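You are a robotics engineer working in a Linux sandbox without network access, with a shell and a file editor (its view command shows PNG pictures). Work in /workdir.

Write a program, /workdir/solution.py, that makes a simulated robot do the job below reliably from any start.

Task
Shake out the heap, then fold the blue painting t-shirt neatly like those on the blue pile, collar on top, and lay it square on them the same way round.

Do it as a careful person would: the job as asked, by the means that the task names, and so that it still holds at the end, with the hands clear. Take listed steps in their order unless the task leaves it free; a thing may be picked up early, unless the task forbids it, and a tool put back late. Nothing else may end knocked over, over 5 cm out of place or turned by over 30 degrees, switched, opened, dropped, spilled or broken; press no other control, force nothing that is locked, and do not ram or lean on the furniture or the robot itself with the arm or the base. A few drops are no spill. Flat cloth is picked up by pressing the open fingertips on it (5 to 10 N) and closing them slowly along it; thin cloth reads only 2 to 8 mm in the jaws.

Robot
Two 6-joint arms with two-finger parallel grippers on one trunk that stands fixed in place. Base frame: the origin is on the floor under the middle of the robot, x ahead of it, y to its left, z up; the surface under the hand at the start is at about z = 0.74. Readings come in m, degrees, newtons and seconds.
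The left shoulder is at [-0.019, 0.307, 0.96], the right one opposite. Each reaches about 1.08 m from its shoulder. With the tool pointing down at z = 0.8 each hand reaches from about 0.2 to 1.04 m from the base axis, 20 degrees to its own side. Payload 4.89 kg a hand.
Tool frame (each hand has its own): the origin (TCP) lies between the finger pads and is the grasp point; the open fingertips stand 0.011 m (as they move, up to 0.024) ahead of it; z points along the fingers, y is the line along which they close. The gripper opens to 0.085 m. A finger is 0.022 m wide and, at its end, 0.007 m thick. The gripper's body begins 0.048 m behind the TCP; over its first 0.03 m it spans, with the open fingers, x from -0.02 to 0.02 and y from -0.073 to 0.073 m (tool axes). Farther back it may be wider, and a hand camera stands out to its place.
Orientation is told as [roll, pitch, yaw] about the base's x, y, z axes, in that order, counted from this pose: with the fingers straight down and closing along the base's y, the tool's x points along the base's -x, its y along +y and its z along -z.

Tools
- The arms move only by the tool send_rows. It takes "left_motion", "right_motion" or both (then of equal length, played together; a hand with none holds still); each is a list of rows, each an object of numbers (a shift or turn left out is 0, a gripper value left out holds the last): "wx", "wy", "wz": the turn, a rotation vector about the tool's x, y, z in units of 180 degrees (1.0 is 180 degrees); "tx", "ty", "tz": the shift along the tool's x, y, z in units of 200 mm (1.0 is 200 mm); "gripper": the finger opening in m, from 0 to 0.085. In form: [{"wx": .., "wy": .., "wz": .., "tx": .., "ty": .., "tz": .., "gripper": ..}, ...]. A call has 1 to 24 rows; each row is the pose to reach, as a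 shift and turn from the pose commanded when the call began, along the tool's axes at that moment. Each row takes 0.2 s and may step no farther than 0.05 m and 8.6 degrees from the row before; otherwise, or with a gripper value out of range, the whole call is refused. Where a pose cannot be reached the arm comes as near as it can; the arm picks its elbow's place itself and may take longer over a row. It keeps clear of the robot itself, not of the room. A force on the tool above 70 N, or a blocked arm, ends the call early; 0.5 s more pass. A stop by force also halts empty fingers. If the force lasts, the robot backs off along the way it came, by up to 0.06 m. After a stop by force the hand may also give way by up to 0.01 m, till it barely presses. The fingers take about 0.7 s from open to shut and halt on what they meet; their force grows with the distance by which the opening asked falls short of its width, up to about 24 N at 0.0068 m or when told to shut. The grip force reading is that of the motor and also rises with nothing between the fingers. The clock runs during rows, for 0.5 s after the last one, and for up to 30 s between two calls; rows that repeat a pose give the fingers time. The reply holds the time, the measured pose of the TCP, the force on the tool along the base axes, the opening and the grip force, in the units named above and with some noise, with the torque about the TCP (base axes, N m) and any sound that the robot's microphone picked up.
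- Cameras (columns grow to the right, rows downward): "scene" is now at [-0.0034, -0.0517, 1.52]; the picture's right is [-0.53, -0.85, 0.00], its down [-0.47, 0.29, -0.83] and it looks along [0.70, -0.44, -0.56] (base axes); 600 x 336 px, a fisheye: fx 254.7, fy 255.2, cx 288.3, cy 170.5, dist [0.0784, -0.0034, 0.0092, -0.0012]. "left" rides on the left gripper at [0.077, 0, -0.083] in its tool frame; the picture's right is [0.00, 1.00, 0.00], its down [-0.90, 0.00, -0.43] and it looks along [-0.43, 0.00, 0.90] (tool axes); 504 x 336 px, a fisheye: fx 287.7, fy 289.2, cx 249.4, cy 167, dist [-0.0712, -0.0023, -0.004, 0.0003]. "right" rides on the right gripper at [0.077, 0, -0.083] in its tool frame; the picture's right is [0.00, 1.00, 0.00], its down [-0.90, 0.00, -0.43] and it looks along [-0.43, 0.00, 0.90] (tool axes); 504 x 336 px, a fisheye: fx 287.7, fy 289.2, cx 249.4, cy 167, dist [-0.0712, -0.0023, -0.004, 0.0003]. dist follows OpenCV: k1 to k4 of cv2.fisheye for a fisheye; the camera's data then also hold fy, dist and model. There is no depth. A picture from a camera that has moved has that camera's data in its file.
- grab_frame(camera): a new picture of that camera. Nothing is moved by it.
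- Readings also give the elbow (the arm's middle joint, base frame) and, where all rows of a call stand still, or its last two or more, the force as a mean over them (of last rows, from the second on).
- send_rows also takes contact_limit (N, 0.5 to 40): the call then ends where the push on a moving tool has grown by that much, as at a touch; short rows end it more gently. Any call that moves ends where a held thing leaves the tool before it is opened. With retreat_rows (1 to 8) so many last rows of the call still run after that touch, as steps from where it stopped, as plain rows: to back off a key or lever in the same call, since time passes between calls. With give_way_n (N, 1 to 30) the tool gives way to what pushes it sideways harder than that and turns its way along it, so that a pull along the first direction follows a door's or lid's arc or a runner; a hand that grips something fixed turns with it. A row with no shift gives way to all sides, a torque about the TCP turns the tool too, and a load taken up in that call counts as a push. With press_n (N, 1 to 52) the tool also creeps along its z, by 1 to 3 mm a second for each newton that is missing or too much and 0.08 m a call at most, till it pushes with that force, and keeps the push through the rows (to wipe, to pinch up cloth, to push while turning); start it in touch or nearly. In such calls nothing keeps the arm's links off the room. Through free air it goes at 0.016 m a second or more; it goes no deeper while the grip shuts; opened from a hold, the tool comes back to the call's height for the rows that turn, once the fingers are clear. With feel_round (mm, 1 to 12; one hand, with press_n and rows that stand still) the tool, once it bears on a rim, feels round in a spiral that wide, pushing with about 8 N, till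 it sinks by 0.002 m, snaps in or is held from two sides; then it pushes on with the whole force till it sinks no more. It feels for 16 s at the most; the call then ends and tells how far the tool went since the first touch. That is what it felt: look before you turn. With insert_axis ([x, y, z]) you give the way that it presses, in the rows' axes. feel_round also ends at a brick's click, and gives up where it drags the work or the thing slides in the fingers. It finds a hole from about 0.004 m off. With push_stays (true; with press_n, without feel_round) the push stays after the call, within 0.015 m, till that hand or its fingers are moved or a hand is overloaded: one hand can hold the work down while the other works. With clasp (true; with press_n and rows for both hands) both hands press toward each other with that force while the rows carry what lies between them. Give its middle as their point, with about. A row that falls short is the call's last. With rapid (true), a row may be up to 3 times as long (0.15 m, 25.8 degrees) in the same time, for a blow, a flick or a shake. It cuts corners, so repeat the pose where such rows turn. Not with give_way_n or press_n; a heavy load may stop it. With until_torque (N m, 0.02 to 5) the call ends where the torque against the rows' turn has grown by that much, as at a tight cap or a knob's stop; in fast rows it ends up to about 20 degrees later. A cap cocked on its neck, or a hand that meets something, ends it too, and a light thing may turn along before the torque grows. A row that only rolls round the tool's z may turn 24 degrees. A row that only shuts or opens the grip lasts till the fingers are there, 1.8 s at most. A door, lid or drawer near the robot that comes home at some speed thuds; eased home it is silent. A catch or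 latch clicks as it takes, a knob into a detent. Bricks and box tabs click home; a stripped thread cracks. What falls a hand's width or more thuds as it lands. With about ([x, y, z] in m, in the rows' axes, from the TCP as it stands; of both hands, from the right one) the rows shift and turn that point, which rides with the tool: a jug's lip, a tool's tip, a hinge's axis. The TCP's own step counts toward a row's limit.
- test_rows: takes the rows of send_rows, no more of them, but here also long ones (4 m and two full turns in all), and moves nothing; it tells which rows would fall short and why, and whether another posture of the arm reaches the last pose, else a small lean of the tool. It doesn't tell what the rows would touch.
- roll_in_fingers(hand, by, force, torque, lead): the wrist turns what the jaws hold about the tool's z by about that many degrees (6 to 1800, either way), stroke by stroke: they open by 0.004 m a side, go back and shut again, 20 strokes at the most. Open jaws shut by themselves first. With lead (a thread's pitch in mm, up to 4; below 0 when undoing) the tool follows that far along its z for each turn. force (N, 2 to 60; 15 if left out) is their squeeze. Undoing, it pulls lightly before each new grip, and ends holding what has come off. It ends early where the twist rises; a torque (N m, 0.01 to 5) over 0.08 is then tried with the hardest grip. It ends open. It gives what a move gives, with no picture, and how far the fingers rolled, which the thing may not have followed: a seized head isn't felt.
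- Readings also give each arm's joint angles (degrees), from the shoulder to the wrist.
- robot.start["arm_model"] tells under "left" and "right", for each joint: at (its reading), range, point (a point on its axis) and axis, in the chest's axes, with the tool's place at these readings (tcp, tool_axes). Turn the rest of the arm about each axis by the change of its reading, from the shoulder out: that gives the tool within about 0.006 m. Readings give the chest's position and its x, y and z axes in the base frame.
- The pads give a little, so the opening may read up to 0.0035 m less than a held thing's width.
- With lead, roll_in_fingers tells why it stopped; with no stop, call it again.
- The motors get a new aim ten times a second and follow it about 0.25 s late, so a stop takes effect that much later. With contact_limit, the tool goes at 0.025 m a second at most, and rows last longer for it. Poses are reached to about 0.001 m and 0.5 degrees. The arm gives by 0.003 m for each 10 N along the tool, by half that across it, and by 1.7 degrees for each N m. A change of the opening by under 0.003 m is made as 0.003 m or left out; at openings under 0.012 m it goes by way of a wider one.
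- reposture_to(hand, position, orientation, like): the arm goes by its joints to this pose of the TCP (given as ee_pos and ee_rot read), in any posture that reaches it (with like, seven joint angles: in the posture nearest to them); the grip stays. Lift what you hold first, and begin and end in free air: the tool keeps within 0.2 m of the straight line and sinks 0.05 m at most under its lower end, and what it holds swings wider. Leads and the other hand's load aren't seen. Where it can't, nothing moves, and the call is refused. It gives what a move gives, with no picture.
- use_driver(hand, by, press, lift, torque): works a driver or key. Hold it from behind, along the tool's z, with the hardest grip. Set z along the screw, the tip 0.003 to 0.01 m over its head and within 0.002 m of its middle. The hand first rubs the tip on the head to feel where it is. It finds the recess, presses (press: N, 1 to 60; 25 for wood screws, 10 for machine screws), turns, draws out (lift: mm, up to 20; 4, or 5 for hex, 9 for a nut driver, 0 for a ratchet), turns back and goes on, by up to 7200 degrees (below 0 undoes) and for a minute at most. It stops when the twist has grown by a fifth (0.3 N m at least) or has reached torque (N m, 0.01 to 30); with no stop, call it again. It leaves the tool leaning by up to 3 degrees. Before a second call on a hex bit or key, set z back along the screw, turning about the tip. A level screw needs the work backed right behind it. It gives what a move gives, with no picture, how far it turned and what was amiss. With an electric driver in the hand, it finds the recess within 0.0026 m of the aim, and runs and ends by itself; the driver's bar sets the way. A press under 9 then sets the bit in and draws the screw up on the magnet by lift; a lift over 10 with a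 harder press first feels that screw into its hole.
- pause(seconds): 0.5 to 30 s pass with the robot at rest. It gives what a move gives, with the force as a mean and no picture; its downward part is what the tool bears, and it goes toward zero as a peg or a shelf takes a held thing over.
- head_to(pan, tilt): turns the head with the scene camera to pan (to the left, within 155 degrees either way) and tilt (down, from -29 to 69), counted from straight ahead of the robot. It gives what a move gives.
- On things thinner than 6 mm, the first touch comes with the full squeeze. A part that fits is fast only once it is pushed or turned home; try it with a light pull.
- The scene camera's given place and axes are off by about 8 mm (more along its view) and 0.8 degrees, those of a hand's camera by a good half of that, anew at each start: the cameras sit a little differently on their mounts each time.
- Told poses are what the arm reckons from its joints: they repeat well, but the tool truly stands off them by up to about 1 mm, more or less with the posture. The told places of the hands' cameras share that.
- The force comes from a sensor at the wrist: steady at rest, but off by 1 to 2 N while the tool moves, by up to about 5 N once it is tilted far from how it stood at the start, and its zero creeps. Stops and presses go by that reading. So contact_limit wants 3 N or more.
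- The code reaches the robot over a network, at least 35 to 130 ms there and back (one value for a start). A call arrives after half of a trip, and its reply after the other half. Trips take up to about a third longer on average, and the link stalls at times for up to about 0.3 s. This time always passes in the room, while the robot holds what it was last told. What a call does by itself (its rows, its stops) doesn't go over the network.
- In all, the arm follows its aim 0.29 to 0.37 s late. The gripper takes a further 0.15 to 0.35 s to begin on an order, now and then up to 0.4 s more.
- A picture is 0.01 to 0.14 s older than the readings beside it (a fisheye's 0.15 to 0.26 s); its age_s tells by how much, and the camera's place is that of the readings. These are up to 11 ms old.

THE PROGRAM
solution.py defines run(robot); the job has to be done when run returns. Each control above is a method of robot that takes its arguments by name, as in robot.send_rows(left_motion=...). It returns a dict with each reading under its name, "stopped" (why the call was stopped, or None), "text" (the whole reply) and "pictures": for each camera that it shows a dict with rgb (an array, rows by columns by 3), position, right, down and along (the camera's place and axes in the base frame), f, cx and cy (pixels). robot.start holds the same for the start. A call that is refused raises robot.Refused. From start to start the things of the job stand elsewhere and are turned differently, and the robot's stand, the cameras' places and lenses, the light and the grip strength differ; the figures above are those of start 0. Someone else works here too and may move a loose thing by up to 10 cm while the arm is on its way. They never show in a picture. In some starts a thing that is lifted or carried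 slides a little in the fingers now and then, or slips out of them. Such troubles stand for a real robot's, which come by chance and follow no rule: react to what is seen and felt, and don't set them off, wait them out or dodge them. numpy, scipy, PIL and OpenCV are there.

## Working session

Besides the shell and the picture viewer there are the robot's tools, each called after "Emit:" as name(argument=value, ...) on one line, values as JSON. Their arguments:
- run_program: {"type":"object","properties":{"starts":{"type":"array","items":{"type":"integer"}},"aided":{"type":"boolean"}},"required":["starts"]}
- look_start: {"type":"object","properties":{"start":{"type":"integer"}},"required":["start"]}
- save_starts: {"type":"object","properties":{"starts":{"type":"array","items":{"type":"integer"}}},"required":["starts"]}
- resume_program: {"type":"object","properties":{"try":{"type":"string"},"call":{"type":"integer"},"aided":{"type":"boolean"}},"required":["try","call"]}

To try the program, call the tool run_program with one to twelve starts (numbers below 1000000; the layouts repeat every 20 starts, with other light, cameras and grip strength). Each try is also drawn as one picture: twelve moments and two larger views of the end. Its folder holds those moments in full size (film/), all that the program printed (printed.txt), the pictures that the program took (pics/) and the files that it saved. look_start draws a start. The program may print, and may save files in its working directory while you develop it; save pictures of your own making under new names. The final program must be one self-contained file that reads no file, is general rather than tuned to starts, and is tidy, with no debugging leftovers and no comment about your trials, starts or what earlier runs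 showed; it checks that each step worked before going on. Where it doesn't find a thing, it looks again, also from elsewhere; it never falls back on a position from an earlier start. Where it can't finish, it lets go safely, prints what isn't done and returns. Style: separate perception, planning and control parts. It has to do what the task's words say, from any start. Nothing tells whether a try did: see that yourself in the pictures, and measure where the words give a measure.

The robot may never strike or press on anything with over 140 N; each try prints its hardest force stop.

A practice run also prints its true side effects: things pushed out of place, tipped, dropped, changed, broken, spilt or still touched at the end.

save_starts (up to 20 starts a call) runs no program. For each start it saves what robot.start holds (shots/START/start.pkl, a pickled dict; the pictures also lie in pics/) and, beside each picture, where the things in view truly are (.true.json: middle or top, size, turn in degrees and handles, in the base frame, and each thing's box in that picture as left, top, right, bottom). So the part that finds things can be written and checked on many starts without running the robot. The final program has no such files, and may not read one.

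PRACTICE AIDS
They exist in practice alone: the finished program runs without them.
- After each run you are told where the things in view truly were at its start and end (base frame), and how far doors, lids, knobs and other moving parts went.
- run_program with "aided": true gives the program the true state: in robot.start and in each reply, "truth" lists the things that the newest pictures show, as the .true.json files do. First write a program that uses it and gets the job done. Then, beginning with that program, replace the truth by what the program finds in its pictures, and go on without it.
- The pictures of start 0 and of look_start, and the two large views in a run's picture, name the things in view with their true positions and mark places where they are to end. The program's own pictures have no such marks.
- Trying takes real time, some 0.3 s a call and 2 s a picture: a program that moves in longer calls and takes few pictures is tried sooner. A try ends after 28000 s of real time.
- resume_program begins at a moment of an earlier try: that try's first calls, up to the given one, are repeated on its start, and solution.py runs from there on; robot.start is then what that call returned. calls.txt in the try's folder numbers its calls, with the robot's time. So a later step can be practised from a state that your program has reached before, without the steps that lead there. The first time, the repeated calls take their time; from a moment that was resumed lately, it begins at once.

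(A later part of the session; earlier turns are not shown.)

View /workdir/view/s.png

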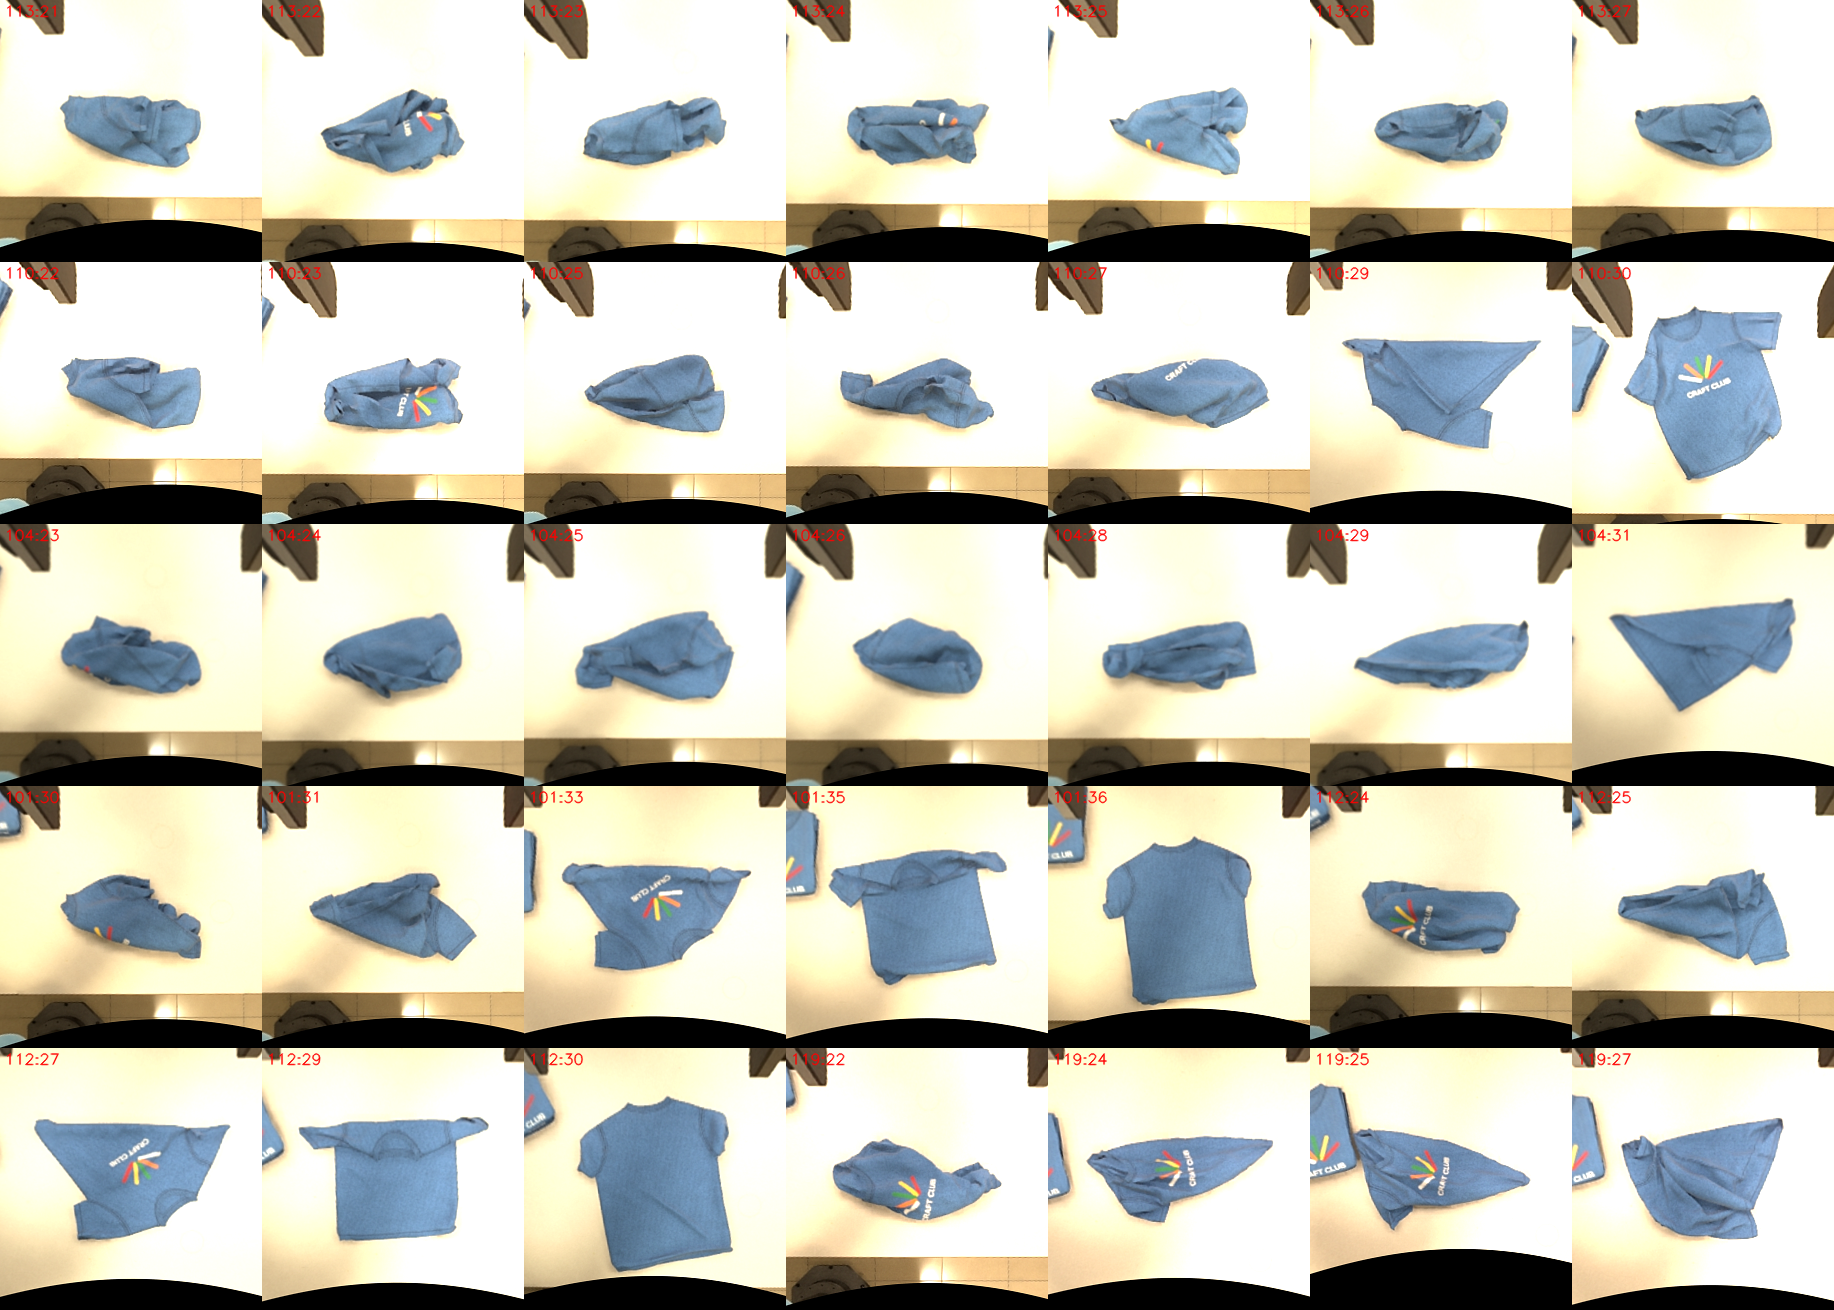

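```bash
cd /workdir && wc -l prog/*.py && cat prog/0_head.py prog/1_perception.py
```

```text
   80 prog/0_head.py
  349 prog/1_perception.py
  393 prog/2_planning.py
  233 prog/3_control.py
  268 prog/4_job.py
   50 prog/dev.py
   14 prog/variant.py
 1387 total
"""Shakes out a heaped t-shirt, folds it and lays it on the pile of its like.

Lengths are in metres and angles in degrees. Places on the table are (x, y) in
the base frame, and heights count from the table top.
"""
from contextlib import suppress
from dataclasses import dataclass

import cv2
import numpy as np
from scipy import ndimage, optimize
from scipy.spatial.transform import Rotation

TABLE_Z = 0.74
HANDS = ("left", "right")

# The cut of the shirt, lying flat.
BODY_WIDTH = 0.315
FULL_LENGTH = 0.43
LONGEST = 0.52
PRINT_BAND = (0.19, 0.25)
COLLAR_POINT = 0.052
CUFF_OUT, CUFF_DOWN = 0.246, 0.105


class Setback(Exception):
    """A step did not come off; the scene has to be looked at afresh."""


class OutOfReach(Exception):
    """The hand that should pinch the cloth at a place does not get there."""

    def __init__(self, place):
        super().__init__("a corner of the shirt is out of reach")
        self.place = place


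class Lost(Exception):
    """The job cannot be finished."""


def unit(heading):
    return np.array([np.cos(np.radians(heading)), np.sin(np.radians(heading))])


def heading_of(vector):
    return float(np.degrees(np.arctan2(vector[1], vector[0])))


def wrap(angle, centre=0.0, period=360.0):
    return (angle - centre + period / 2) % period - period / 2 + centre


class Frame:
    """Axes on the table: v runs along the heading, u to the left of it."""

    def __init__(self, origin, heading):
        self.origin = np.asarray(origin, float)
        self.heading = float(heading)
        self.u, self.v = unit(heading + 90), unit(heading)

    def at(self, u, v):
        return self.origin + np.multiply.outer(u, self.u) + np.multiply.outer(v, self.v)

    def local(self, place):
        offset = np.asarray(place) - self.origin
        return offset @ self.u, offset @ self.v

    def grid(self, us, vs):
        """Places for a map with a row for each v and a column for each u."""
        return self.at(*np.meshgrid(us, vs))

    def mirror(self, place):
        u, v = self.local(place)
        return self.at(-u, v)

    def moved(self, u, v, turn=0.0):
        return Frame(self.at(u, v), self.heading + turn)


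# ---------------------------------------------------------------- perception

CELL = 0.002
CHART_X = np.arange(0.2, 1.04, CELL)
CHART_Y = np.arange(-1.0, 0.22, CELL)
CHART = Frame((0, 0), 0).grid(CHART_Y, CHART_X)
CLOTH_HEIGHT = 0.004
PACKAGE_THICKNESS = 0.025


class Camera:
    """A hand camera's picture; mount corrects its told place and axes."""

    def __init__(self, picture, mount=np.zeros(6)):
        self.picture = picture
        axes = np.column_stack([picture[name] for name in ("right", "down", "along")])
        self.position = picture["position"] + axes @ mount[:3]
        self.axes = axes @ Rotation.from_rotvec(mount[3:]).as_matrix()

    def project(self, places, height):
        """Pixels of places at a height, and whether they are in plain view."""
        picture = self.picture
        level = np.broadcast_to(TABLE_Z + height, np.shape(places)[:-1])
        rays = (np.concatenate([places, level[..., None]], -1) - self.position) @ self.axes
        x, y, z = np.moveaxis(rays, -1, 0)
        radius = np.maximum(np.hypot(x, y), 1e-9)
        angle = np.arctan2(radius, z)
        scale = angle * np.polyval([*picture["dist"][::-1], 1], angle ** 2) / radius
        column = picture["f"] * x * scale + picture["cx"]
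        row = picture["fy"] * y * scale + picture["cy"]
        rows, columns = picture["rgb"].shape[:2]
        framed = (angle < 1.1) & (column > 1) & (column < columns - 2) & (row > 1) & (row < rows - 2)
        behind_fingers = (y > 0.13 * z) & (np.abs(x) > 0.3 * z)
        return np.stack([column, row], -1), framed & ~behind_fingers

    def colours(self, places, height):
        pixels, seen = self.project(places, height)
        rgb = cv2.remap(self.picture["rgb"], pixels.astype(np.float32), None, cv2.INTER_CUBIC)
        return rgb.astype(np.float32), seen


def is_blue(rgb):
    red, green, blue = np.moveaxis(cv2.GaussianBlur(rgb, (0, 0), 0.8), -1, 0)
    return (blue - red > 0.035 * (blue + red + 20)) & (blue - green > 0.005 * (blue + green + 20))


def disc(radius):
    size = 2 * round(radius / CELL) + 1
    return cv2.getStructuringElement(cv2.MORPH_ELLIPSE, (size, size))


def chart_cells(places):
    return ((places[..., ::-1] - [CHART_Y[0], CHART_X[0]]) / CELL).astype(np.float32)


class Patch:
    """A connected piece of blue cloth, as a map of the table."""

    def __init__(self, camera, mask, blue, seen):
        self.camera, self.mask = camera, mask
        self.printed = ndimage.binary_erosion(mask, iterations=2) & ~blue
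        self.area = mask.sum() * CELL ** 2
        self.centre = CHART[mask].mean(0)
        self.whole = not (ndimage.binary_dilation(mask, iterations=3) & ~seen).any()
        contours, _ = cv2.findContours(mask.astype(np.uint8), cv2.RETR_EXTERNAL, cv2.CHAIN_APPROX_NONE)
        cells = max(contours, key=len)[:, 0]
        self.outline = CHART[cells[:, 1], cells[:, 0]]

    def covers(self, places):
        return cv2.remap(self.mask.astype(np.float32), chart_cells(places), None, cv2.INTER_LINEAR) > 0.5


def find_patches(camera, height=CLOTH_HEIGHT, ignore=None):
    """The sizeable pieces of blue cloth in a picture, largest first."""
    rgb, seen = camera.colours(CHART, height)
    blue = is_blue(rgb) & seen
    if ignore is not None:
        blue &= ~ignore
    mask = cv2.morphologyEx(blue.astype(np.uint8), cv2.MORPH_CLOSE, disc(0.006))
    mask = ndimage.binary_fill_holes(mask).astype(np.uint8)
    labels, _ = ndimage.label(cv2.morphologyEx(mask, cv2.MORPH_OPEN, disc(0.004)))
    areas = np.bincount(labels.ravel())[1:] * CELL ** 2
    return [Patch(camera, labels == k + 1, blue, seen) for k in np.argsort(-areas) if areas[k] > 0.008]


def calibrate(pictures, mark, felt_height):
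    """The camera's mount, from views of a print whose height has been felt."""
    search = np.arange(-0.09, 0.09, 0.001)
    grid = Frame(mark, 0).grid(search, search)
    mount, height = np.zeros(6), felt_height
    spots = [(90 + across, 90 + along) for across, along in ((-35, -10), (35, -10), (0, 20))]
    for _ in range(2):
        cameras = [Camera(picture, mount) for picture in pictures]
        maps = [cv2.GaussianBlur(camera.colours(grid, height)[0], (0, 0), 1.5) for camera in cameras]
        sightings = []
        for spot, (column, row) in enumerate(spots):
            pattern = maps[0][row - 22:row + 23, column - 22:column + 23]
            for picture, camera, chart in zip(pictures, cameras, maps):
                score = cv2.matchTemplate(chart, pattern, cv2.TM_CCOEFF_NORMED)
                if score.max() > 0.8:
                    top, left = peak(score) + 22
                    place = mark + search[0] + 0.001 * np.array([top, left])
                    sightings.append((picture, spot, camera.project(place, height)[0]))
        if len(sightings) < 2 * len(pictures):
            return None

        def misses(guess):
            errors = [Camera(picture, guess[:6]).project(guess[7 + 2 * spot:9 + 2 * spot], guess[6])[0] - pixel
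                      for picture, spot, pixel in sightings]
            priors = (guess[:7] - [0, 0, 0, 0, 0, 0, felt_height]) / ([0.004] * 3 + [0.007] * 3 + [0.0015])
            return np.concatenate([np.ravel(errors) / 0.6, priors])

        start = np.concatenate([mount, [height], *(grid[row, column] for column, row in spots)])
        fit = optimize.least_squares(misses, start, loss="soft_l1", x_scale=0.01)
        mount, height = fit.x[:6], fit.x[6]
    return mount if np.median(np.abs(fit.fun[:-7])) < 2 else None


def peak(score):
    """Row and column of a map's highest point, to a fraction of a cell."""
    row, column = np.unravel_index(np.argmax(score), score.shape)
    padded = np.pad(score, 1, mode="edge")[row:row + 3, column:column + 3]
    shifts = [(line[2] - line[0]) / (2 * (2 * line[1] - line[0] - line[2]) + 1e-9)
              for line in (padded[:, 1], padded[1])]
    return np.array([row, column]) + shifts


@dataclass
class Folded:
    """A folded shirt or a pile of them; its frame heads from the middle to the collar."""
    frame: Frame
    width: float
    length: float
    height: float
    fill: float

    def corners(self, margin=0.0):
        u, v = self.width / 2 + margin, self.length / 2 + margin
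        return self.frame.at(np.array([u, u, -u, -u]), np.array([v, -v, -v, v]))

    def silhouette(self, camera):
        """The part of the table's map that it takes up or hides."""
        foot = self.corners(0.012)
        above = camera.position[2] - TABLE_Z
        top = camera.position[:2] + (foot - camera.position[:2]) * above / (above - self.height)
        hull = cv2.convexHull(chart_cells(np.vstack([foot, top])).round().astype(np.int32))
        return cv2.fillConvexPoly(np.zeros(CHART.shape[:2], np.uint8), hull, 1) > 0


def measure_folded(patch, heading, height):
    """The rectangle of a folded shirt whose collar lies roughly toward a heading."""
    centre, _, angle = cv2.minAreaRect(patch.outline.astype(np.float32))
    frame = Frame(centre, wrap(angle, heading, 90))
    for _ in range(2):
        edges = Edges(patch, frame)
        frame = frame.moved(*edges.midline(-0.08, 0.05))
    edges = Edges(patch, frame)
    left, right = edges.sides(-0.08, 0.05)
    near, far = np.nanpercentile(edges.near, 25), np.nanpercentile(edges.far, 92)
    width, length = left - right, far - near
    return Folded(frame.moved(0, (near + far) / 2), width, length, height, patch.area / (width * length))


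class Edges:
    """How far a patch reaches in a frame: left and right at each v, near and far at each u."""

    def __init__(self, patch, frame):
        self.us, self.vs = np.arange(-0.3, 0.3, CELL), np.arange(-0.2, 0.55, CELL)
        mask = patch.covers(frame.grid(self.us, self.vs))
        self.right, self.left = self.ends(mask, self.us)
        self.near, self.far = self.ends(mask.T, self.vs)

    @staticmethod
    def ends(mask, places):
        low, high = places[mask.argmax(1)], places[::-1][mask[:, ::-1].argmax(1)]
        return np.where(mask.any(1), [low - CELL / 2, high + CELL / 2], np.nan)

    def line(self, side, start, end):
        """Offset at v = 0 and slope of one side between two values of v."""
        use = (self.vs > start) & (self.vs < end) & np.isfinite(side)
        if use.sum() < 10:
            raise Setback("the cloth has no edge where one should be")
        vs, us = self.vs[use], side[use]
        half = len(vs) // 2
        slope = np.median((us[half:2 * half] - us[:half]) / (vs[half:2 * half] - vs[:half]))
        return np.median(us - slope * vs), slope

    def midline(self, start, end):
        """The shift and turn that put the frame midway between the sides."""
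        offset, slope = np.mean([self.line(side, start, end) for side in (self.left, self.right)], 0)
        return offset, 0.0, np.degrees(np.arctan(slope))

    def sides(self, start, end):
        use = (self.vs > start) & (self.vs < end)
        return np.nanmedian(self.left[use]), np.nanmedian(self.right[use])

    def middle(self, end, half_width):
        return np.nanmedian(end[np.abs(self.us) < half_width])

    def top_at(self, u):
        return np.interp(u, self.us, np.nan_to_num(self.far, nan=self.vs[0]))

    def neck(self):
        """The (u, v) between the two points of the collar, which stand out from the far edge."""
        middles, around = np.arange(-0.06, 0.06, 0.001), np.linspace(-0.008, 0.008, 9)
        points = np.mean([self.top_at(middles[:, None] + side * COLLAR_POINT + around) for side in (1, -1)], 0)
        best = points.mean(1).argmax()
        return np.array([middles[best], points[best].max()])


def find_hem(patch, width, headings):
    """Frame at the middle of a straight hem of that width with straight sides, and how well it fits."""
    cell, band = 0.004, 0.016
    us = np.arange(-round((width / 2 + band) / cell), round((width / 2 + band) / cell) + 1) * cell
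    vs = np.arange(-band, 0.18, cell)
    depth = np.minimum(width / 2 - np.abs(us)[None], vs[:, None])
    pattern = (np.sign(depth) * (np.abs(depth) > 0.006) * (depth < band + 0.001)).astype(np.float32)
    pattern /= np.abs(pattern).sum()
    span = np.arange(-0.36, 0.36, cell)
    best, best_frame = -1.0, None
    for heading in headings:
        frame = Frame(patch.centre, heading)
        cloth = patch.covers(frame.grid(span, span)).astype(np.float32) * 2 - 1
        score = cv2.matchTemplate(cloth, pattern, cv2.TM_CCORR)
        if score.max() > best:
            row, column = np.unravel_index(np.argmax(score), score.shape)
            best, best_frame = score.max(), frame.moved(span[column] - us[0], span[row] - vs[0])
    return best_frame, best


class Laid:
    """A shirt lying with its hem straight; its frame heads from the middle of the hem to the collar."""

    def __init__(self, patch, frame):
        for _ in range(2):
            frame = frame.moved(*Edges(patch, frame).midline(0.03, 0.2))
        edges = Edges(patch, frame)
        self.patch, self.frame = patch, frame.moved(0, edges.middle(edges.near, 0.07))
        self.edges = edges = Edges(patch, self.frame)
        self.width = np.subtract(*edges.sides(0.03, 0.2))
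        self.length = edges.top_at(np.linspace(-0.09, 0.09, 91)).max()
        u, v = self.frame.local(CHART[patch.printed])
        self.face_up = np.sum((np.abs(u) < 0.09) & (v > PRINT_BAND[0]) & (v < PRINT_BAND[1])) > 30
        self.u, self.v = self.frame.local(patch.outline)
        self.neck = edges.neck()
        self.lies_open = self.length > FULL_LENGTH - 0.05 and all(self.shoulder_sag(side, 0.09) < 0.03 for side in (1, -1))

    def lies_at(self, frame):
        return (np.linalg.norm(self.frame.origin - frame.origin) < 0.035
                and abs(wrap(self.frame.heading - frame.heading)) < 9)

    def hem_at(self, u):
        return np.interp(u, self.edges.us, self.edges.near)

    def extreme(self, score, allowed):
        """The (u, v) of the outline where a score is highest."""
        if not allowed.any():
            raise Setback("a part of the shirt is not where it should be")
        score = np.where(allowed, score, -np.inf)
        top = score > score.max() - 0.003
        return np.array([self.u[top].mean(), self.v[top].mean()])

    def hem_corner(self, side):
        return self.extreme(side * self.u - self.v, self.v < 0.1)

    def sleeve_tip(self, side):
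        return self.extreme(side * self.u + 0.3 * self.v, self.v > 0.2)

    def shoulder_sag(self, side, out):
        """How far the top edge, that far out from the neck, falls short of that of a flat shirt."""
        drop = np.interp(out, [COLLAR_POINT, 0.15, CUFF_OUT], [0.0, 0.043, CUFF_DOWN - 0.005])
        return self.neck[1] - drop - self.edges.top_at(self.neck[0] + side * out)

    def sleeve_is_flat(self, side):
        return (side * (self.sleeve_tip(side)[0] - self.neck[0]) > CUFF_OUT - 0.029
                and np.abs(self.shoulder_sag(side, np.linspace(0.08, 0.2, 13))).max() < 0.026)

    def shoulder_is_bunched(self, side):
        return self.shoulder_sag(side, np.linspace(0.08, 0.12, 5)).max() > 0.026

    def crease(self, side):
        """The u of a folded side at the hem and at the neck, or None if that side is not straight."""
        edge, vs = self.edges.left if side > 0 else self.edges.right, self.edges.vs
        offset, slope = self.edges.line(edge, 0.03, self.length - 0.07)
        bulge = side * (edge - offset - slope * vs)[(vs > 0.02) & (vs < self.length - 0.055)]
        return np.array([offset, offset + slope * self.neck[1]]) if -0.024 < bulge.min() and bulge.max() < 0.016 else None

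    def is_neat_strip(self):
        left, right = self.crease(1), self.crease(-1)
        return (left is not None and right is not None and abs(self.neck[0]) < 0.026
                and np.abs(left - right - self.width).max() < 0.02)


def find_laid(patch, width, headings=range(0, 360, 3)):
    frame, fit = find_hem(patch, width, headings)
    shirt = Laid(patch, frame) if fit > 0.8 else None
    return shirt if shirt is not None and abs(shirt.width - width) < 0.03 else None


class Draped:
    """The upper half of a strip that hangs off the pile; its frame lies between the collar's points."""

    def __init__(self, patch, pile):
        frame = pile.frame.moved(0, -pile.length / 2, 180)
        for _ in range(2):
            end = np.nan_to_num(Edges(patch, frame).far, nan=-1).max()
            frame = frame.moved(0, end)
            frame = frame.moved(*Edges(patch, frame).midline(-0.15, -0.05))
        self.frame = frame
        self.sides = Edges(patch, frame).sides(-0.06, -0.04)
        u, v = pile.frame.local(frame.origin)
        self.in_line = (abs(u) < 0.045 and abs(v + 1.5 * pile.length) < 0.045
                        and abs(wrap(frame.heading - pile.frame.heading - 180)) < 12
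                        and abs(np.subtract(*self.sides) - pile.width) < 0.035)


def follow_print(before, folded, after, near, height):
    """Where a folded shirt seen in one picture lies in a later one, judged by its print."""
    us, vs = np.arange(-0.07, 0.071, CELL), np.arange(-0.085, 0.001, CELL)
    pattern = before.colours(folded.frame.grid(us, vs), folded.height)[0]
    reach = 0.06
    span_u = np.arange(us[0] - reach, us[-1] + reach, CELL)
    span_v = np.arange(vs[0] - reach, vs[-1] + reach, CELL)
    best, best_frame = -1.0, None
    for turn in range(-20, 21, 2):
        turned = near.moved(0, 0, turn)
        score = cv2.matchTemplate(after.colours(turned.grid(span_u, span_v), height)[0], pattern, cv2.TM_CCOEFF_NORMED)
        if score.max() > best:
            row, column = peak(score) * CELL - reach
            best, best_frame = score.max(), turned.moved(column, row)
    note('print score', best)
    return best_frame if best > 0.5 else None


def faults_on_pile(before, pile, after):
    """What is amiss with the shirt on top of the pile, from pictures without it and with it."""
    placed = follow_print(before, pile, after, pile.frame, pile.height + PACKAGE_THICKNESS)
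    patches = find_patches(after, pile.height + 0.7 * PACKAGE_THICKNESS)
    if placed is None or not patches:
        return ["it does not lie front up on the pile"]
    u, v = pile.frame.local(patches[0].outline)
    overhang = max(np.abs(u).max() - pile.width / 2, np.abs(v).max() - pile.length / 2)
    note("placed", pile.frame.local(placed.origin), placed.heading - pile.frame.heading, u.min(), u.max(), v.min(), v.max())
    checks = {"it is off the middle of the pile": np.abs(pile.frame.local(placed.origin)).max() > 0.024,
              "it lies askew": abs(placed.heading - pile.frame.heading) > 7,
              "it sticks out": overhang > 0.028}
    return [fault for fault, found in checks.items() if found]
```

```bash
cd /workdir && cat prog/2_planning.py
```

```text
# ------------------------------------------------------------------ planning
#
# A spot is (x, y, height, yaw, lean x, lean y) of a hand's closed fingertips:
# they close along the heading yaw + 90 and point off the vertical by the lean.
# Tracks give each hand a list of spots, to be passed in step.

ARM_BASES = {"left": np.array([0.06, 0.42]), "right": np.array([0.06, -0.42])}
SIDES = {"left": 1, "right": -1}
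SHOULDER_Z = 0.96
ARM_OFFSET = 0.134
WRIST_LINK = 0.1
TIP_TO_WRIST = 0.266
TCP_TO_TIP = 0.024
MAX_STRETCH = 0.8
MAX_ROLL = 168
MAX_PINCH_LEAN = 28
SHELF_X, SHELF_Z = 0.72, 1.21
TABLE_LEFT = 0.115
POINTING_DOWN = np.diag([-1.0, 1.0, -1.0])

# Where both hands reach what each step needs: the left hand's places for shaking
# and at the ends of the strokes that lay the shirt out, and the hem for the folds.
WORK_PLACE = np.array([0.56, -0.45])
SHAKE_PLACE = np.array([0.55, -0.3])
LAY_ENDS = {"any": Frame((0.72, -0.3), 0), "away": Frame((0.768, -0.29), 3), "toward": Frame((0.36, -0.355), 188)}
DANGLE_PLACE = np.array([0.5, -0.52])
DANGLE_END = Frame((0.5, -0.33), 90)
PUT_DOWN_END = Frame((0.62, -0.37), 0)
TRAIL_EDGE = True
SIDE_FOLD_FRAME = Frame((0.525, -0.32), -82)
DRAPE_FRAME = Frame((0.755, -0.38), 182)

EDGE_BITE = 0.008
CORNER_INSET = 0.022
SIDE_FOLD_SLACK = np.array([0.005, 0.014])
HALF_FOLD_SLACK = 0.014
ROLL_BACK = 0.005
SPLAY = 12
DOUBLED_AT = 0.37
CORNER_SKEW = 20
CORNER_BACK = 0.042
CORNER_JAWS = 0.036
CORNER_LEAN = 4
CORNER_SPREAD = 0.003
FINAL_ROLL = 175
FINAL_SPLAY = 45
SLEEVE_GRIP = 0.15
SLEEVE_STRETCH = 0.008
HANDOVER = np.array([0.55, -0.32])
TABLE_FRONT = 0.325


def spot(place, height, closing, lean=(0.0, 0.0)):
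    return np.array([*place, height, closing - 90, *lean], float)


def raised(spots, height):
    return spots + np.array([0, 0, height, 0, 0, 0])


def outward(hand, place):
    """Heading of the plane in which the arm bends when its wrist is over a place."""
    offset = place[:2] - ARM_BASES[hand]
    skew = np.arcsin(ARM_OFFSET / max(np.linalg.norm(offset), 1.1 * ARM_OFFSET))
    return heading_of(offset) + SIDES[hand] * np.degrees(skew)


def lean_rotation(lean):
    return Rotation.from_rotvec(np.radians(lean) @ np.array([[0, -1, 0], [1, 0, 0]]))


def lean_to_reach(hand, tip, lean, direction, limit):
    """The lean, grown toward a direction just enough to let the arm reach a point and stay off the shelf."""
    leans = lean + np.outer(np.arange(0.0, 70.0, 0.25), direction)
    along = lean_rotation(leans).apply([0, 0, -1])
    wrist = tip - TIP_TO_WRIST * along
    out = np.sqrt(np.maximum(np.sum((wrist[:, :2] - ARM_BASES[hand]) ** 2, 1) - ARM_OFFSET ** 2, 0))
    slant = np.arctan2(along[:, :2] @ unit(outward(hand, tip)), -along[:, 2])
    stretch = np.hypot(out - WRIST_LINK * np.cos(slant), wrist[:, 2] - SHOULDER_Z - WRIST_LINK * np.sin(slant))
    works = (stretch <= MAX_STRETCH) & ((wrist[:, 0] < SHELF_X) | (wrist[:, 2] < SHELF_Z))
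    first = works.argmax()
    return leans[first] if works[first] and (first == 0 or np.linalg.norm(leans[first]) <= limit) else None


def tool_pose(hand, spot):
    """TCP and tool axes for a spot. Near the table the hand leans, if it can, with both fingertips level."""
    tip, height, yaw = np.append(spot[:2], TABLE_Z + spot[2]), spot[2], spot[3]
    out = outward(hand, tip)
    askew = wrap(yaw - out, 0, 180)
    level = np.interp(abs(askew), [55, 75], [1, 0]) * np.interp(height, [0.02, 0.1], [1, 0])
    limit = max(np.interp(height, [0.0, 0.2], [34, 65]), np.linalg.norm(spot[4:]) + 12)
    for share in (level, level / 2, 0):
        lean = lean_to_reach(hand, tip, spot[4:], unit(out + share * askew), limit)
        if lean is not None:
            axes = (lean_rotation(lean) * Rotation.from_euler("z", yaw, degrees=True)).as_matrix() @ POINTING_DOWN
            return tip - TCP_TO_TIP * axes[:, 2] + [0, 0, fingertip_dip(axes)], axes
    raise Setback(f"the {hand} hand does not reach there")


def spot_at(hand, position, axes):
    """The spot of a hand with this TCP and these tool axes."""
    tip, along = position + TCP_TO_TIP * axes[:, 2], axes[:, 2]
    lean = np.degrees(np.arccos(min(-along[2], 1))) * unit(heading_of(along))
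    yaw = heading_of(-lean_rotation(lean).inv().apply(axes[:, 0]))
    roll = wrist_roll(hand, position, axes, yaw)
    return spot(tip[:2], tip[2] - TABLE_Z - fingertip_dip(axes), yaw + 90 + wrap(roll) - roll, lean)


def fingertip_dip(axes):
    """How far the lowest corner of leaning fingertips lies under their middle."""
    return 0.011 * abs(axes[2, 0]) + 0.007 * abs(axes[2, 1])


def level_closing(hand, place, closing):
    """The closing line nearest to a wanted one with which both fingertips can press on a place, or None."""
    for turn in sorted(range(-90, 91, 10), key=abs):
        try:
            _, axes = tool_pose(hand, spot(place, 0.0, closing + turn))
        except Setback:
            continue
        if abs(axes[2, 1]) < 0.05 and -axes[2, 2] > np.cos(np.radians(MAX_PINCH_LEAN)):
            return closing + turn
    return None


def wrist_roll(hand, position, axes, yaw):
    """The angle of the arm's last joint in a pose."""
    out = outward(hand, position + (TCP_TO_TIP - TIP_TO_WRIST) * axes[:, 2])
    zero = np.cross(axes[:, 2], [*unit(out + 90), 0])
    return wrap(heading_of(-zero @ axes), yaw - out)


def orient(tracks):
    """The tracks with each hand turned by half turns so that its wrist has room and its camera is clear."""
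    poses = {hand: [tool_pose(hand, spot) for spot in track] for hand, track in tracks.items()}
    oriented = {}
    for hand, track in tracks.items():
        others = [poses[other] for other in tracks if other != hand]
        wrist_rolls = np.array([wrist_roll(hand, *pose, spot[3]) for pose, spot in zip(poses[hand], track)])
        choices = []
        for half_turns in range(-4, 5):
            option = np.array(track) + [0, 0, 0, 180 * half_turns, 0, 0]
            rolls = np.abs(wrist_rolls + 180 * half_turns)
            if rolls.max() < MAX_ROLL:
                cameras = [position + axes @ [0.09 * (-1) ** half_turns, 0, -0.08] for position, axes in poses[hand]]
                choices.append((camera_risk(cameras, others) + rolls.mean() / 1e4, option))
        if not choices:
            raise Setback(f"the {hand} wrist cannot turn that far")
        oriented[hand] = min(choices, key=lambda choice: choice[0])[1]
    return oriented


def camera_risk(cameras, other_tracks):
    """By how much a camera comes too near to the table or to the other hand."""
    risks = [TABLE_Z + 0.075 - camera[2] for camera in cameras]
    for track in other_tracks:
        risks += [0.16 - np.linalg.norm(position - 0.08 * axes[:, 2] - camera)
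                  for camera, (position, axes) in zip(cameras, track)]
    return max(0.0, *risks)


def corners_of(patch, pile):
    """The corners of a crumpled shirt's outline that lie on the table and clear of the pile."""
    u, v = pile.frame.local(patch.outline)
    off_pile = (np.abs(u) > pile.width / 2 + 0.035) | (np.abs(v) > pile.length / 2 + 0.035)
    outline = patch.outline[off_pile & (patch.outline[:, 0] > TABLE_FRONT)]
    if len(outline) < 3:
        raise Lost("no part of the shirt lies free on the table")
    return cv2.convexHull(outline.astype(np.float32))[:, 0].astype(float)


def foremost(corners, heading):
    return corners[np.argmax(corners @ unit(heading))]


def farthest_pair(corners):
    apart = np.linalg.norm(corners[:, None] - corners[None], axis=-1)
    return corners[list(np.unravel_index(apart.argmax(), apart.shape))]


def trailing_pair(corners, trail):
    """Two corners of a shirt laid down by two others, chosen so that it opens further: what trailed has fallen open."""
    ends = [foremost(corners, trail + turn) for turn in (50, -50)]
    if TRAIL_EDGE and abs(np.linalg.norm(ends[0] - ends[1]) - BODY_WIDTH) < 0.05:
        return ends
    lowest = foremost(corners, trail)
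    return [lowest, corners[np.linalg.norm(corners - lowest, axis=1).argmax()]]


def inside(patch, corner, depth):
    """A place on the cloth a little in from a corner of its outline."""
    cloth = CHART[patch.mask]
    inward = cloth[np.linalg.norm(cloth - corner, axis=1) < 0.035].mean(0) - corner
    return corner + depth * inward / np.linalg.norm(inward)


class Hold:
    """Two hands holding the shirt up by two corners, and the stroke that lays it down."""

    def __init__(self, grips, drop, end):
        self.grips = dict(zip(HANDS, sorted(grips, key=lambda place: -place @ unit(100))))
        self.drop, self.end = drop, end
        self.line = wrap(end.heading + 90, 90, 180)
        apart = self.grips["left"] - self.grips["right"]
        self.span = np.linalg.norm(apart)
        line = wrap(heading_of(apart), self.line)
        closings = {hand: level_closing(hand, grip, line + 90) for hand, grip in self.grips.items()}
        for hand, closing in closings.items():
            if closing is None:
                raise OutOfReach(self.grips[hand])
        self.closings = {hand: closing - line + self.line for hand, closing in closings.items()}
        rest = [self.at(SHAKE_PLACE, drop + 0.05, self.span), *self.stations(self.span)]
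        tracks = orient({hand: [spot(grip, 0.002, closings[hand]), *(spots[hand] for spots in rest)]
                         for hand, grip in self.grips.items()})
        self.pinch = {hand: track[0] for hand, track in tracks.items()}
        self.closings = {hand: track[-1][3] + 90 for hand, track in tracks.items()}

    def at(self, place, height, span):
        places = {"left": place, "right": place - span * unit(self.line)}
        return {hand: spot(places[hand], height, self.closings[hand]) for hand in HANDS}

    def middle_when_laid(self, span):
        return self.end.at(0, -self.drop / 2) - span / 2 * unit(self.line)

    def aloft(self, span):
        return self.at(SHAKE_PLACE, self.drop + 0.05, span)

    def stations(self, span):
        """The stroke: the lower edge touches down on the move, and the rest is drawn out ahead of it."""
        back = 0.95 * (self.drop - 0.04)
        return [self.at(self.end.at(0, -short), height, span)
                for short, height in ((back + 0.035, self.drop + 0.02), (back, self.drop - 0.04), (0.0, 0.018))]

    def lift(self, span):
        return {hand: [raised(self.pinch[hand], 0.12), self.aloft(span)[hand]] for hand in HANDS}

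    def stroke(self, span):
        return {hand: [spots[hand] for spots in self.stations(span)] for hand in HANDS}


def plan_hem_hold(shirt, bite):
    """The hold by the hem's corners that lays the shirt out face down."""
    grips = [inside(shirt.patch, shirt.frame.at(*shirt.hem_corner(side)), bite) for side in (1, -1)]
    left, right = sorted(grips, key=lambda place: -place @ unit(100))
    top_faces_robot = shirt.frame.v @ unit(heading_of(left - right) + 90) > 0
    return Hold(grips, FULL_LENGTH + 0.01, LAY_ENDS["away" if top_faces_robot != shirt.face_up else "toward"])


def plan_dangle(grip, height):
    """Tracks on which the right hand lifts the shirt by one point, and then lays it down in a line."""
    closing = level_closing("right", grip, 90)
    if closing is None:
        raise Lost("the shirt is out of reach")
    stops = ((grip, height), (grip, height + 0.2), (DANGLE_PLACE, LONGEST + 0.04),
             (DANGLE_END.at(0, -LONGEST), LONGEST), (DANGLE_END.origin, 0.02))
    track = orient({"right": [spot(*stop, closing) for stop in stops]})["right"]
    return {"right": track[:3]}, {"right": track[3:]}


def plan_fetch(grip):
    """The track on which the right hand drags a part of the shirt to where both hands reach it."""
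    closing = level_closing("right", grip, heading_of(HANDOVER - grip))
    if closing is None:
        raise Lost("the shirt is out of reach")
    return orient({"right": [spot(grip, 0.002, closing), spot(grip, 0.03, closing), spot(HANDOVER, 0.015, closing)]})


def frames_between(start, end, count):
    turn = wrap(end.heading - start.heading)
    return [Frame(start.origin + share * (end.origin - start.origin), start.heading + share * turn)
            for share in np.linspace(0, 1, count)]


def clear_of(pile, frame, half_width):
    """A shirt's frame, shifted to the right as far as its hem needs to pass the pile."""
    near, right = pile.corners(0.015).min(0)
    hem = frame.at(np.linspace(-half_width, half_width, 9), 0.0)
    excess = np.minimum(hem[:, 1] - right, hem[:, 0] - near + 0.02).max()
    return Frame(frame.origin - [0, max(excess, 0)], frame.heading)


def leading_side(frames, v):
    """The side toward which a shirt's cross section at v moves as it passes through these frames."""
    return 1 if sum((second.at(0, v) - first.at(0, v)) @ first.u for first, second in zip(frames, frames[1:])) > 0 else -1


def plan_slide(shirt, goal, pile):
    """Tracks for two hands pressing on the shirt's leading corners to move it to another frame."""
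    count = 3 + round(abs(wrap(goal.heading - shirt.frame.heading)) / 6)
    middles = frames_between(*(frame.moved(0, FULL_LENGTH / 2) for frame in (shirt.frame, goal)), count)
    frames = [shirt.frame] + [clear_of(pile, middle.moved(0, -FULL_LENGTH / 2), shirt.width / 2) for middle in middles[1:]]
    reach = shirt.width / 2 - 0.035
    hem_u, shoulder_u = reach * leading_side(frames, 0.035), 0.9 * reach * leading_side(frames, 0.345)
    for u in (hem_u, -hem_u):
        for v in (0.035, 0.08, 0.13):
            points = {"left": (u, v), "right": (shoulder_u, 0.345)}
            if all(level_closing(hand, step.at(*point), 0) is not None
                   for hand, point in points.items() for step in frames):
                return orient({hand: [spot(step.at(*point), 0.004, step.heading + 90) for step in frames]
                               for hand, point in points.items()})
    return None


def plan_sleeve_lift(shirt, side, bite):
    """The track that lifts a sleeve by its shoulder and sets it down farther in, so that its cuff trails free."""
    u = shirt.neck[0] + side * SLEEVE_GRIP
    v, closing = shirt.edges.top_at(u) - bite, shirt.frame.heading + side * 25
    return orient({"right": [spot(shirt.frame.at(u - side * inward, v - back), height, closing)
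                             for inward, back, height in ((0, 0, 0.002), (0.02, 0.03, 0.11), (0.065, 0.008, 0.012))]})


def plan_sleeve_pull(shirt, side, bite):
    """The track that draws a sleeve out flat by the tip of its cuff."""
    tip = shirt.frame.at(*shirt.sleeve_tip(side))
    grip = inside(shirt.patch, tip, bite)
    way = shirt.frame.at(shirt.neck[0] + side * (CUFF_OUT + SLEEVE_STRETCH), shirt.neck[1] - CUFF_DOWN) - tip
    return orient({"right": [spot(grip + share * way, height, shirt.frame.heading + 90)
                             for share, height in ((0, 0.002), (0.3, 0.025), (0.8, 0.02), (1, 0.006))]})


def arc(start, end, closing, landing, lean=(0.0, 0.0), steps=8):
    """The track that folds a pinched edge over from start to end."""
    radius = np.linalg.norm(end - start) / 2
    return [spot(start + (end - start) * (1 - np.cos(angle)) / 2,
                 0.003 + 0.9 * radius * np.sin(angle) + (landing - 0.003) * angle / np.pi, closing, lean)
            for angle in np.linspace(0, np.pi, steps + 1)]


def plan_side_fold(shirt, side, at_hem, at_neck, bite):
    """Tracks that fold one side over, by its hem corner and its sleeve, along a line with these values of u."""
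    ends = shirt.frame.at(np.array([at_hem, at_neck]) + side * SIDE_FOLD_SLACK, np.array([0.0, shirt.neck[1]]))
    crease = Frame(ends[0], heading_of(ends[1] - ends[0]))
    grips = {"left": shirt.frame.at(*shirt.hem_corner(side) + [-side * bite, 0.016]),
             "right": shirt.frame.at(*shirt.sleeve_tip(side) + [-side * (bite + 0.004), 0])}
    return orient({hand: arc(grip, crease.mirror(grip), crease.heading + 90, landing=0.008 if hand == "left" else 0.012)
                   for hand, grip in grips.items()})


def plan_drape(strip, pile, length, bite):
    """Tracks that take the strip by its hem and lay its lower half on the pile, in line with it.

    The hem is first doubled back, so that the strip is short enough to be slid in front of the pile.
    """
    reach = strip.width / 2 - CORNER_INSET
    fold = strip.frame.moved(0, (DOUBLED_AT + bite + HALF_FOLD_SLACK) / 2)
    held = DOUBLED_AT - strip.frame.local(fold.origin)[1]
    front = pile.frame.moved(0, -pile.length / 2 - 0.03, 180)
    front = front.moved(max(front.at(-strip.width / 2, 0.21)[1] - TABLE_LEFT, 0), 0)
    gate = Frame((min(fold.origin[0], pile.corners()[:, 0].min() - 0.025), fold.origin[1] + 0.04), 180)
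    way = [gate, *frames_between(gate, front, 4)[1:]]
    hem = strip.length - HALF_FOLD_SLACK - 1.5 * length + ROLL_BACK
    tracks = {}
    for hand, side in SIDES.items():
        u, lean = -side * reach, SPLAY * side * strip.frame.u
        back = arc(strip.frame.at(u, strip.hem_at(u) + bite), fold.at(u, held), fold.heading, 0.012, lean)
        across = [spot(frame.at(u, held), 0.012, wrap(frame.heading, fold.heading), lean) for frame in way]
        forth = arc(front.at(u, held), pile.frame.at(-u, hem - bite), wrap(front.heading, fold.heading), pile.height + 0.008, lean)
        tracks[hand] = back + across + forth[1:]
    tracks = orient(tracks)
    parts = slice(len(back)), slice(len(back), len(back) + len(way)), slice(len(back) + len(way), None)
    return [{hand: track[part] for hand, track in tracks.items()} for part in parts]


def plan_last_fold(top, pile, length, bite):
    """Tracks that fold the shoulders over onto the pile; the hands lean apart and roll, so that the collar turns too.

    Each begins with the place of the open jaws and the place where they have shut.
    """
    skew = np.radians(CORNER_SKEW)
    beyond = CORNER_BACK + bite * np.sin(skew)
    left, right = top.sides
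    reach = (left - right) / 2 - bite * np.cos(skew)
    source = top.frame.moved((left + right) / 2, -beyond, 180)
    target = pile.frame.moved(0, length / 2 - beyond + ROLL_BACK)
    radius = np.linalg.norm(target.origin - source.origin) / 2
    tracks = {}
    for hand, side in SIDES.items():
        closing = source.heading + side * (90 + CORNER_SKEW)
        grip, lean = source.at(side * reach, 0), -CORNER_LEAN * unit(closing)
        track = [spot(grip + CORNER_JAWS / 2 * unit(closing), 0.0, closing, lean), spot(grip, 0.0, closing, lean)]
        for angle in np.linspace(0, 180, 9)[1:]:
            share, roll = (1 - np.cos(np.radians(angle))) / 2, angle * FINAL_ROLL / 180
            frame = Frame(source.origin + share * (target.origin - source.origin),
                          source.heading + share * wrap(target.heading - source.heading))
            height = 0.92 * radius * np.sin(np.radians(angle)) + (pile.height + 0.02) * np.sqrt(share)
            outward_line = frame.heading + side * (90 + CORNER_SKEW * (1 - roll / 90))
            splay = np.interp(angle, [0, 45, 90, 180], [CORNER_LEAN, 50, 62, FINAL_SPLAY])
            track.append(spot(frame.at(side * (reach + CORNER_SPREAD * share), 0), height,
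                              outward_line + side * roll, -splay * unit(outward_line)))
        tracks[hand] = track
    return orient(tracks)
```

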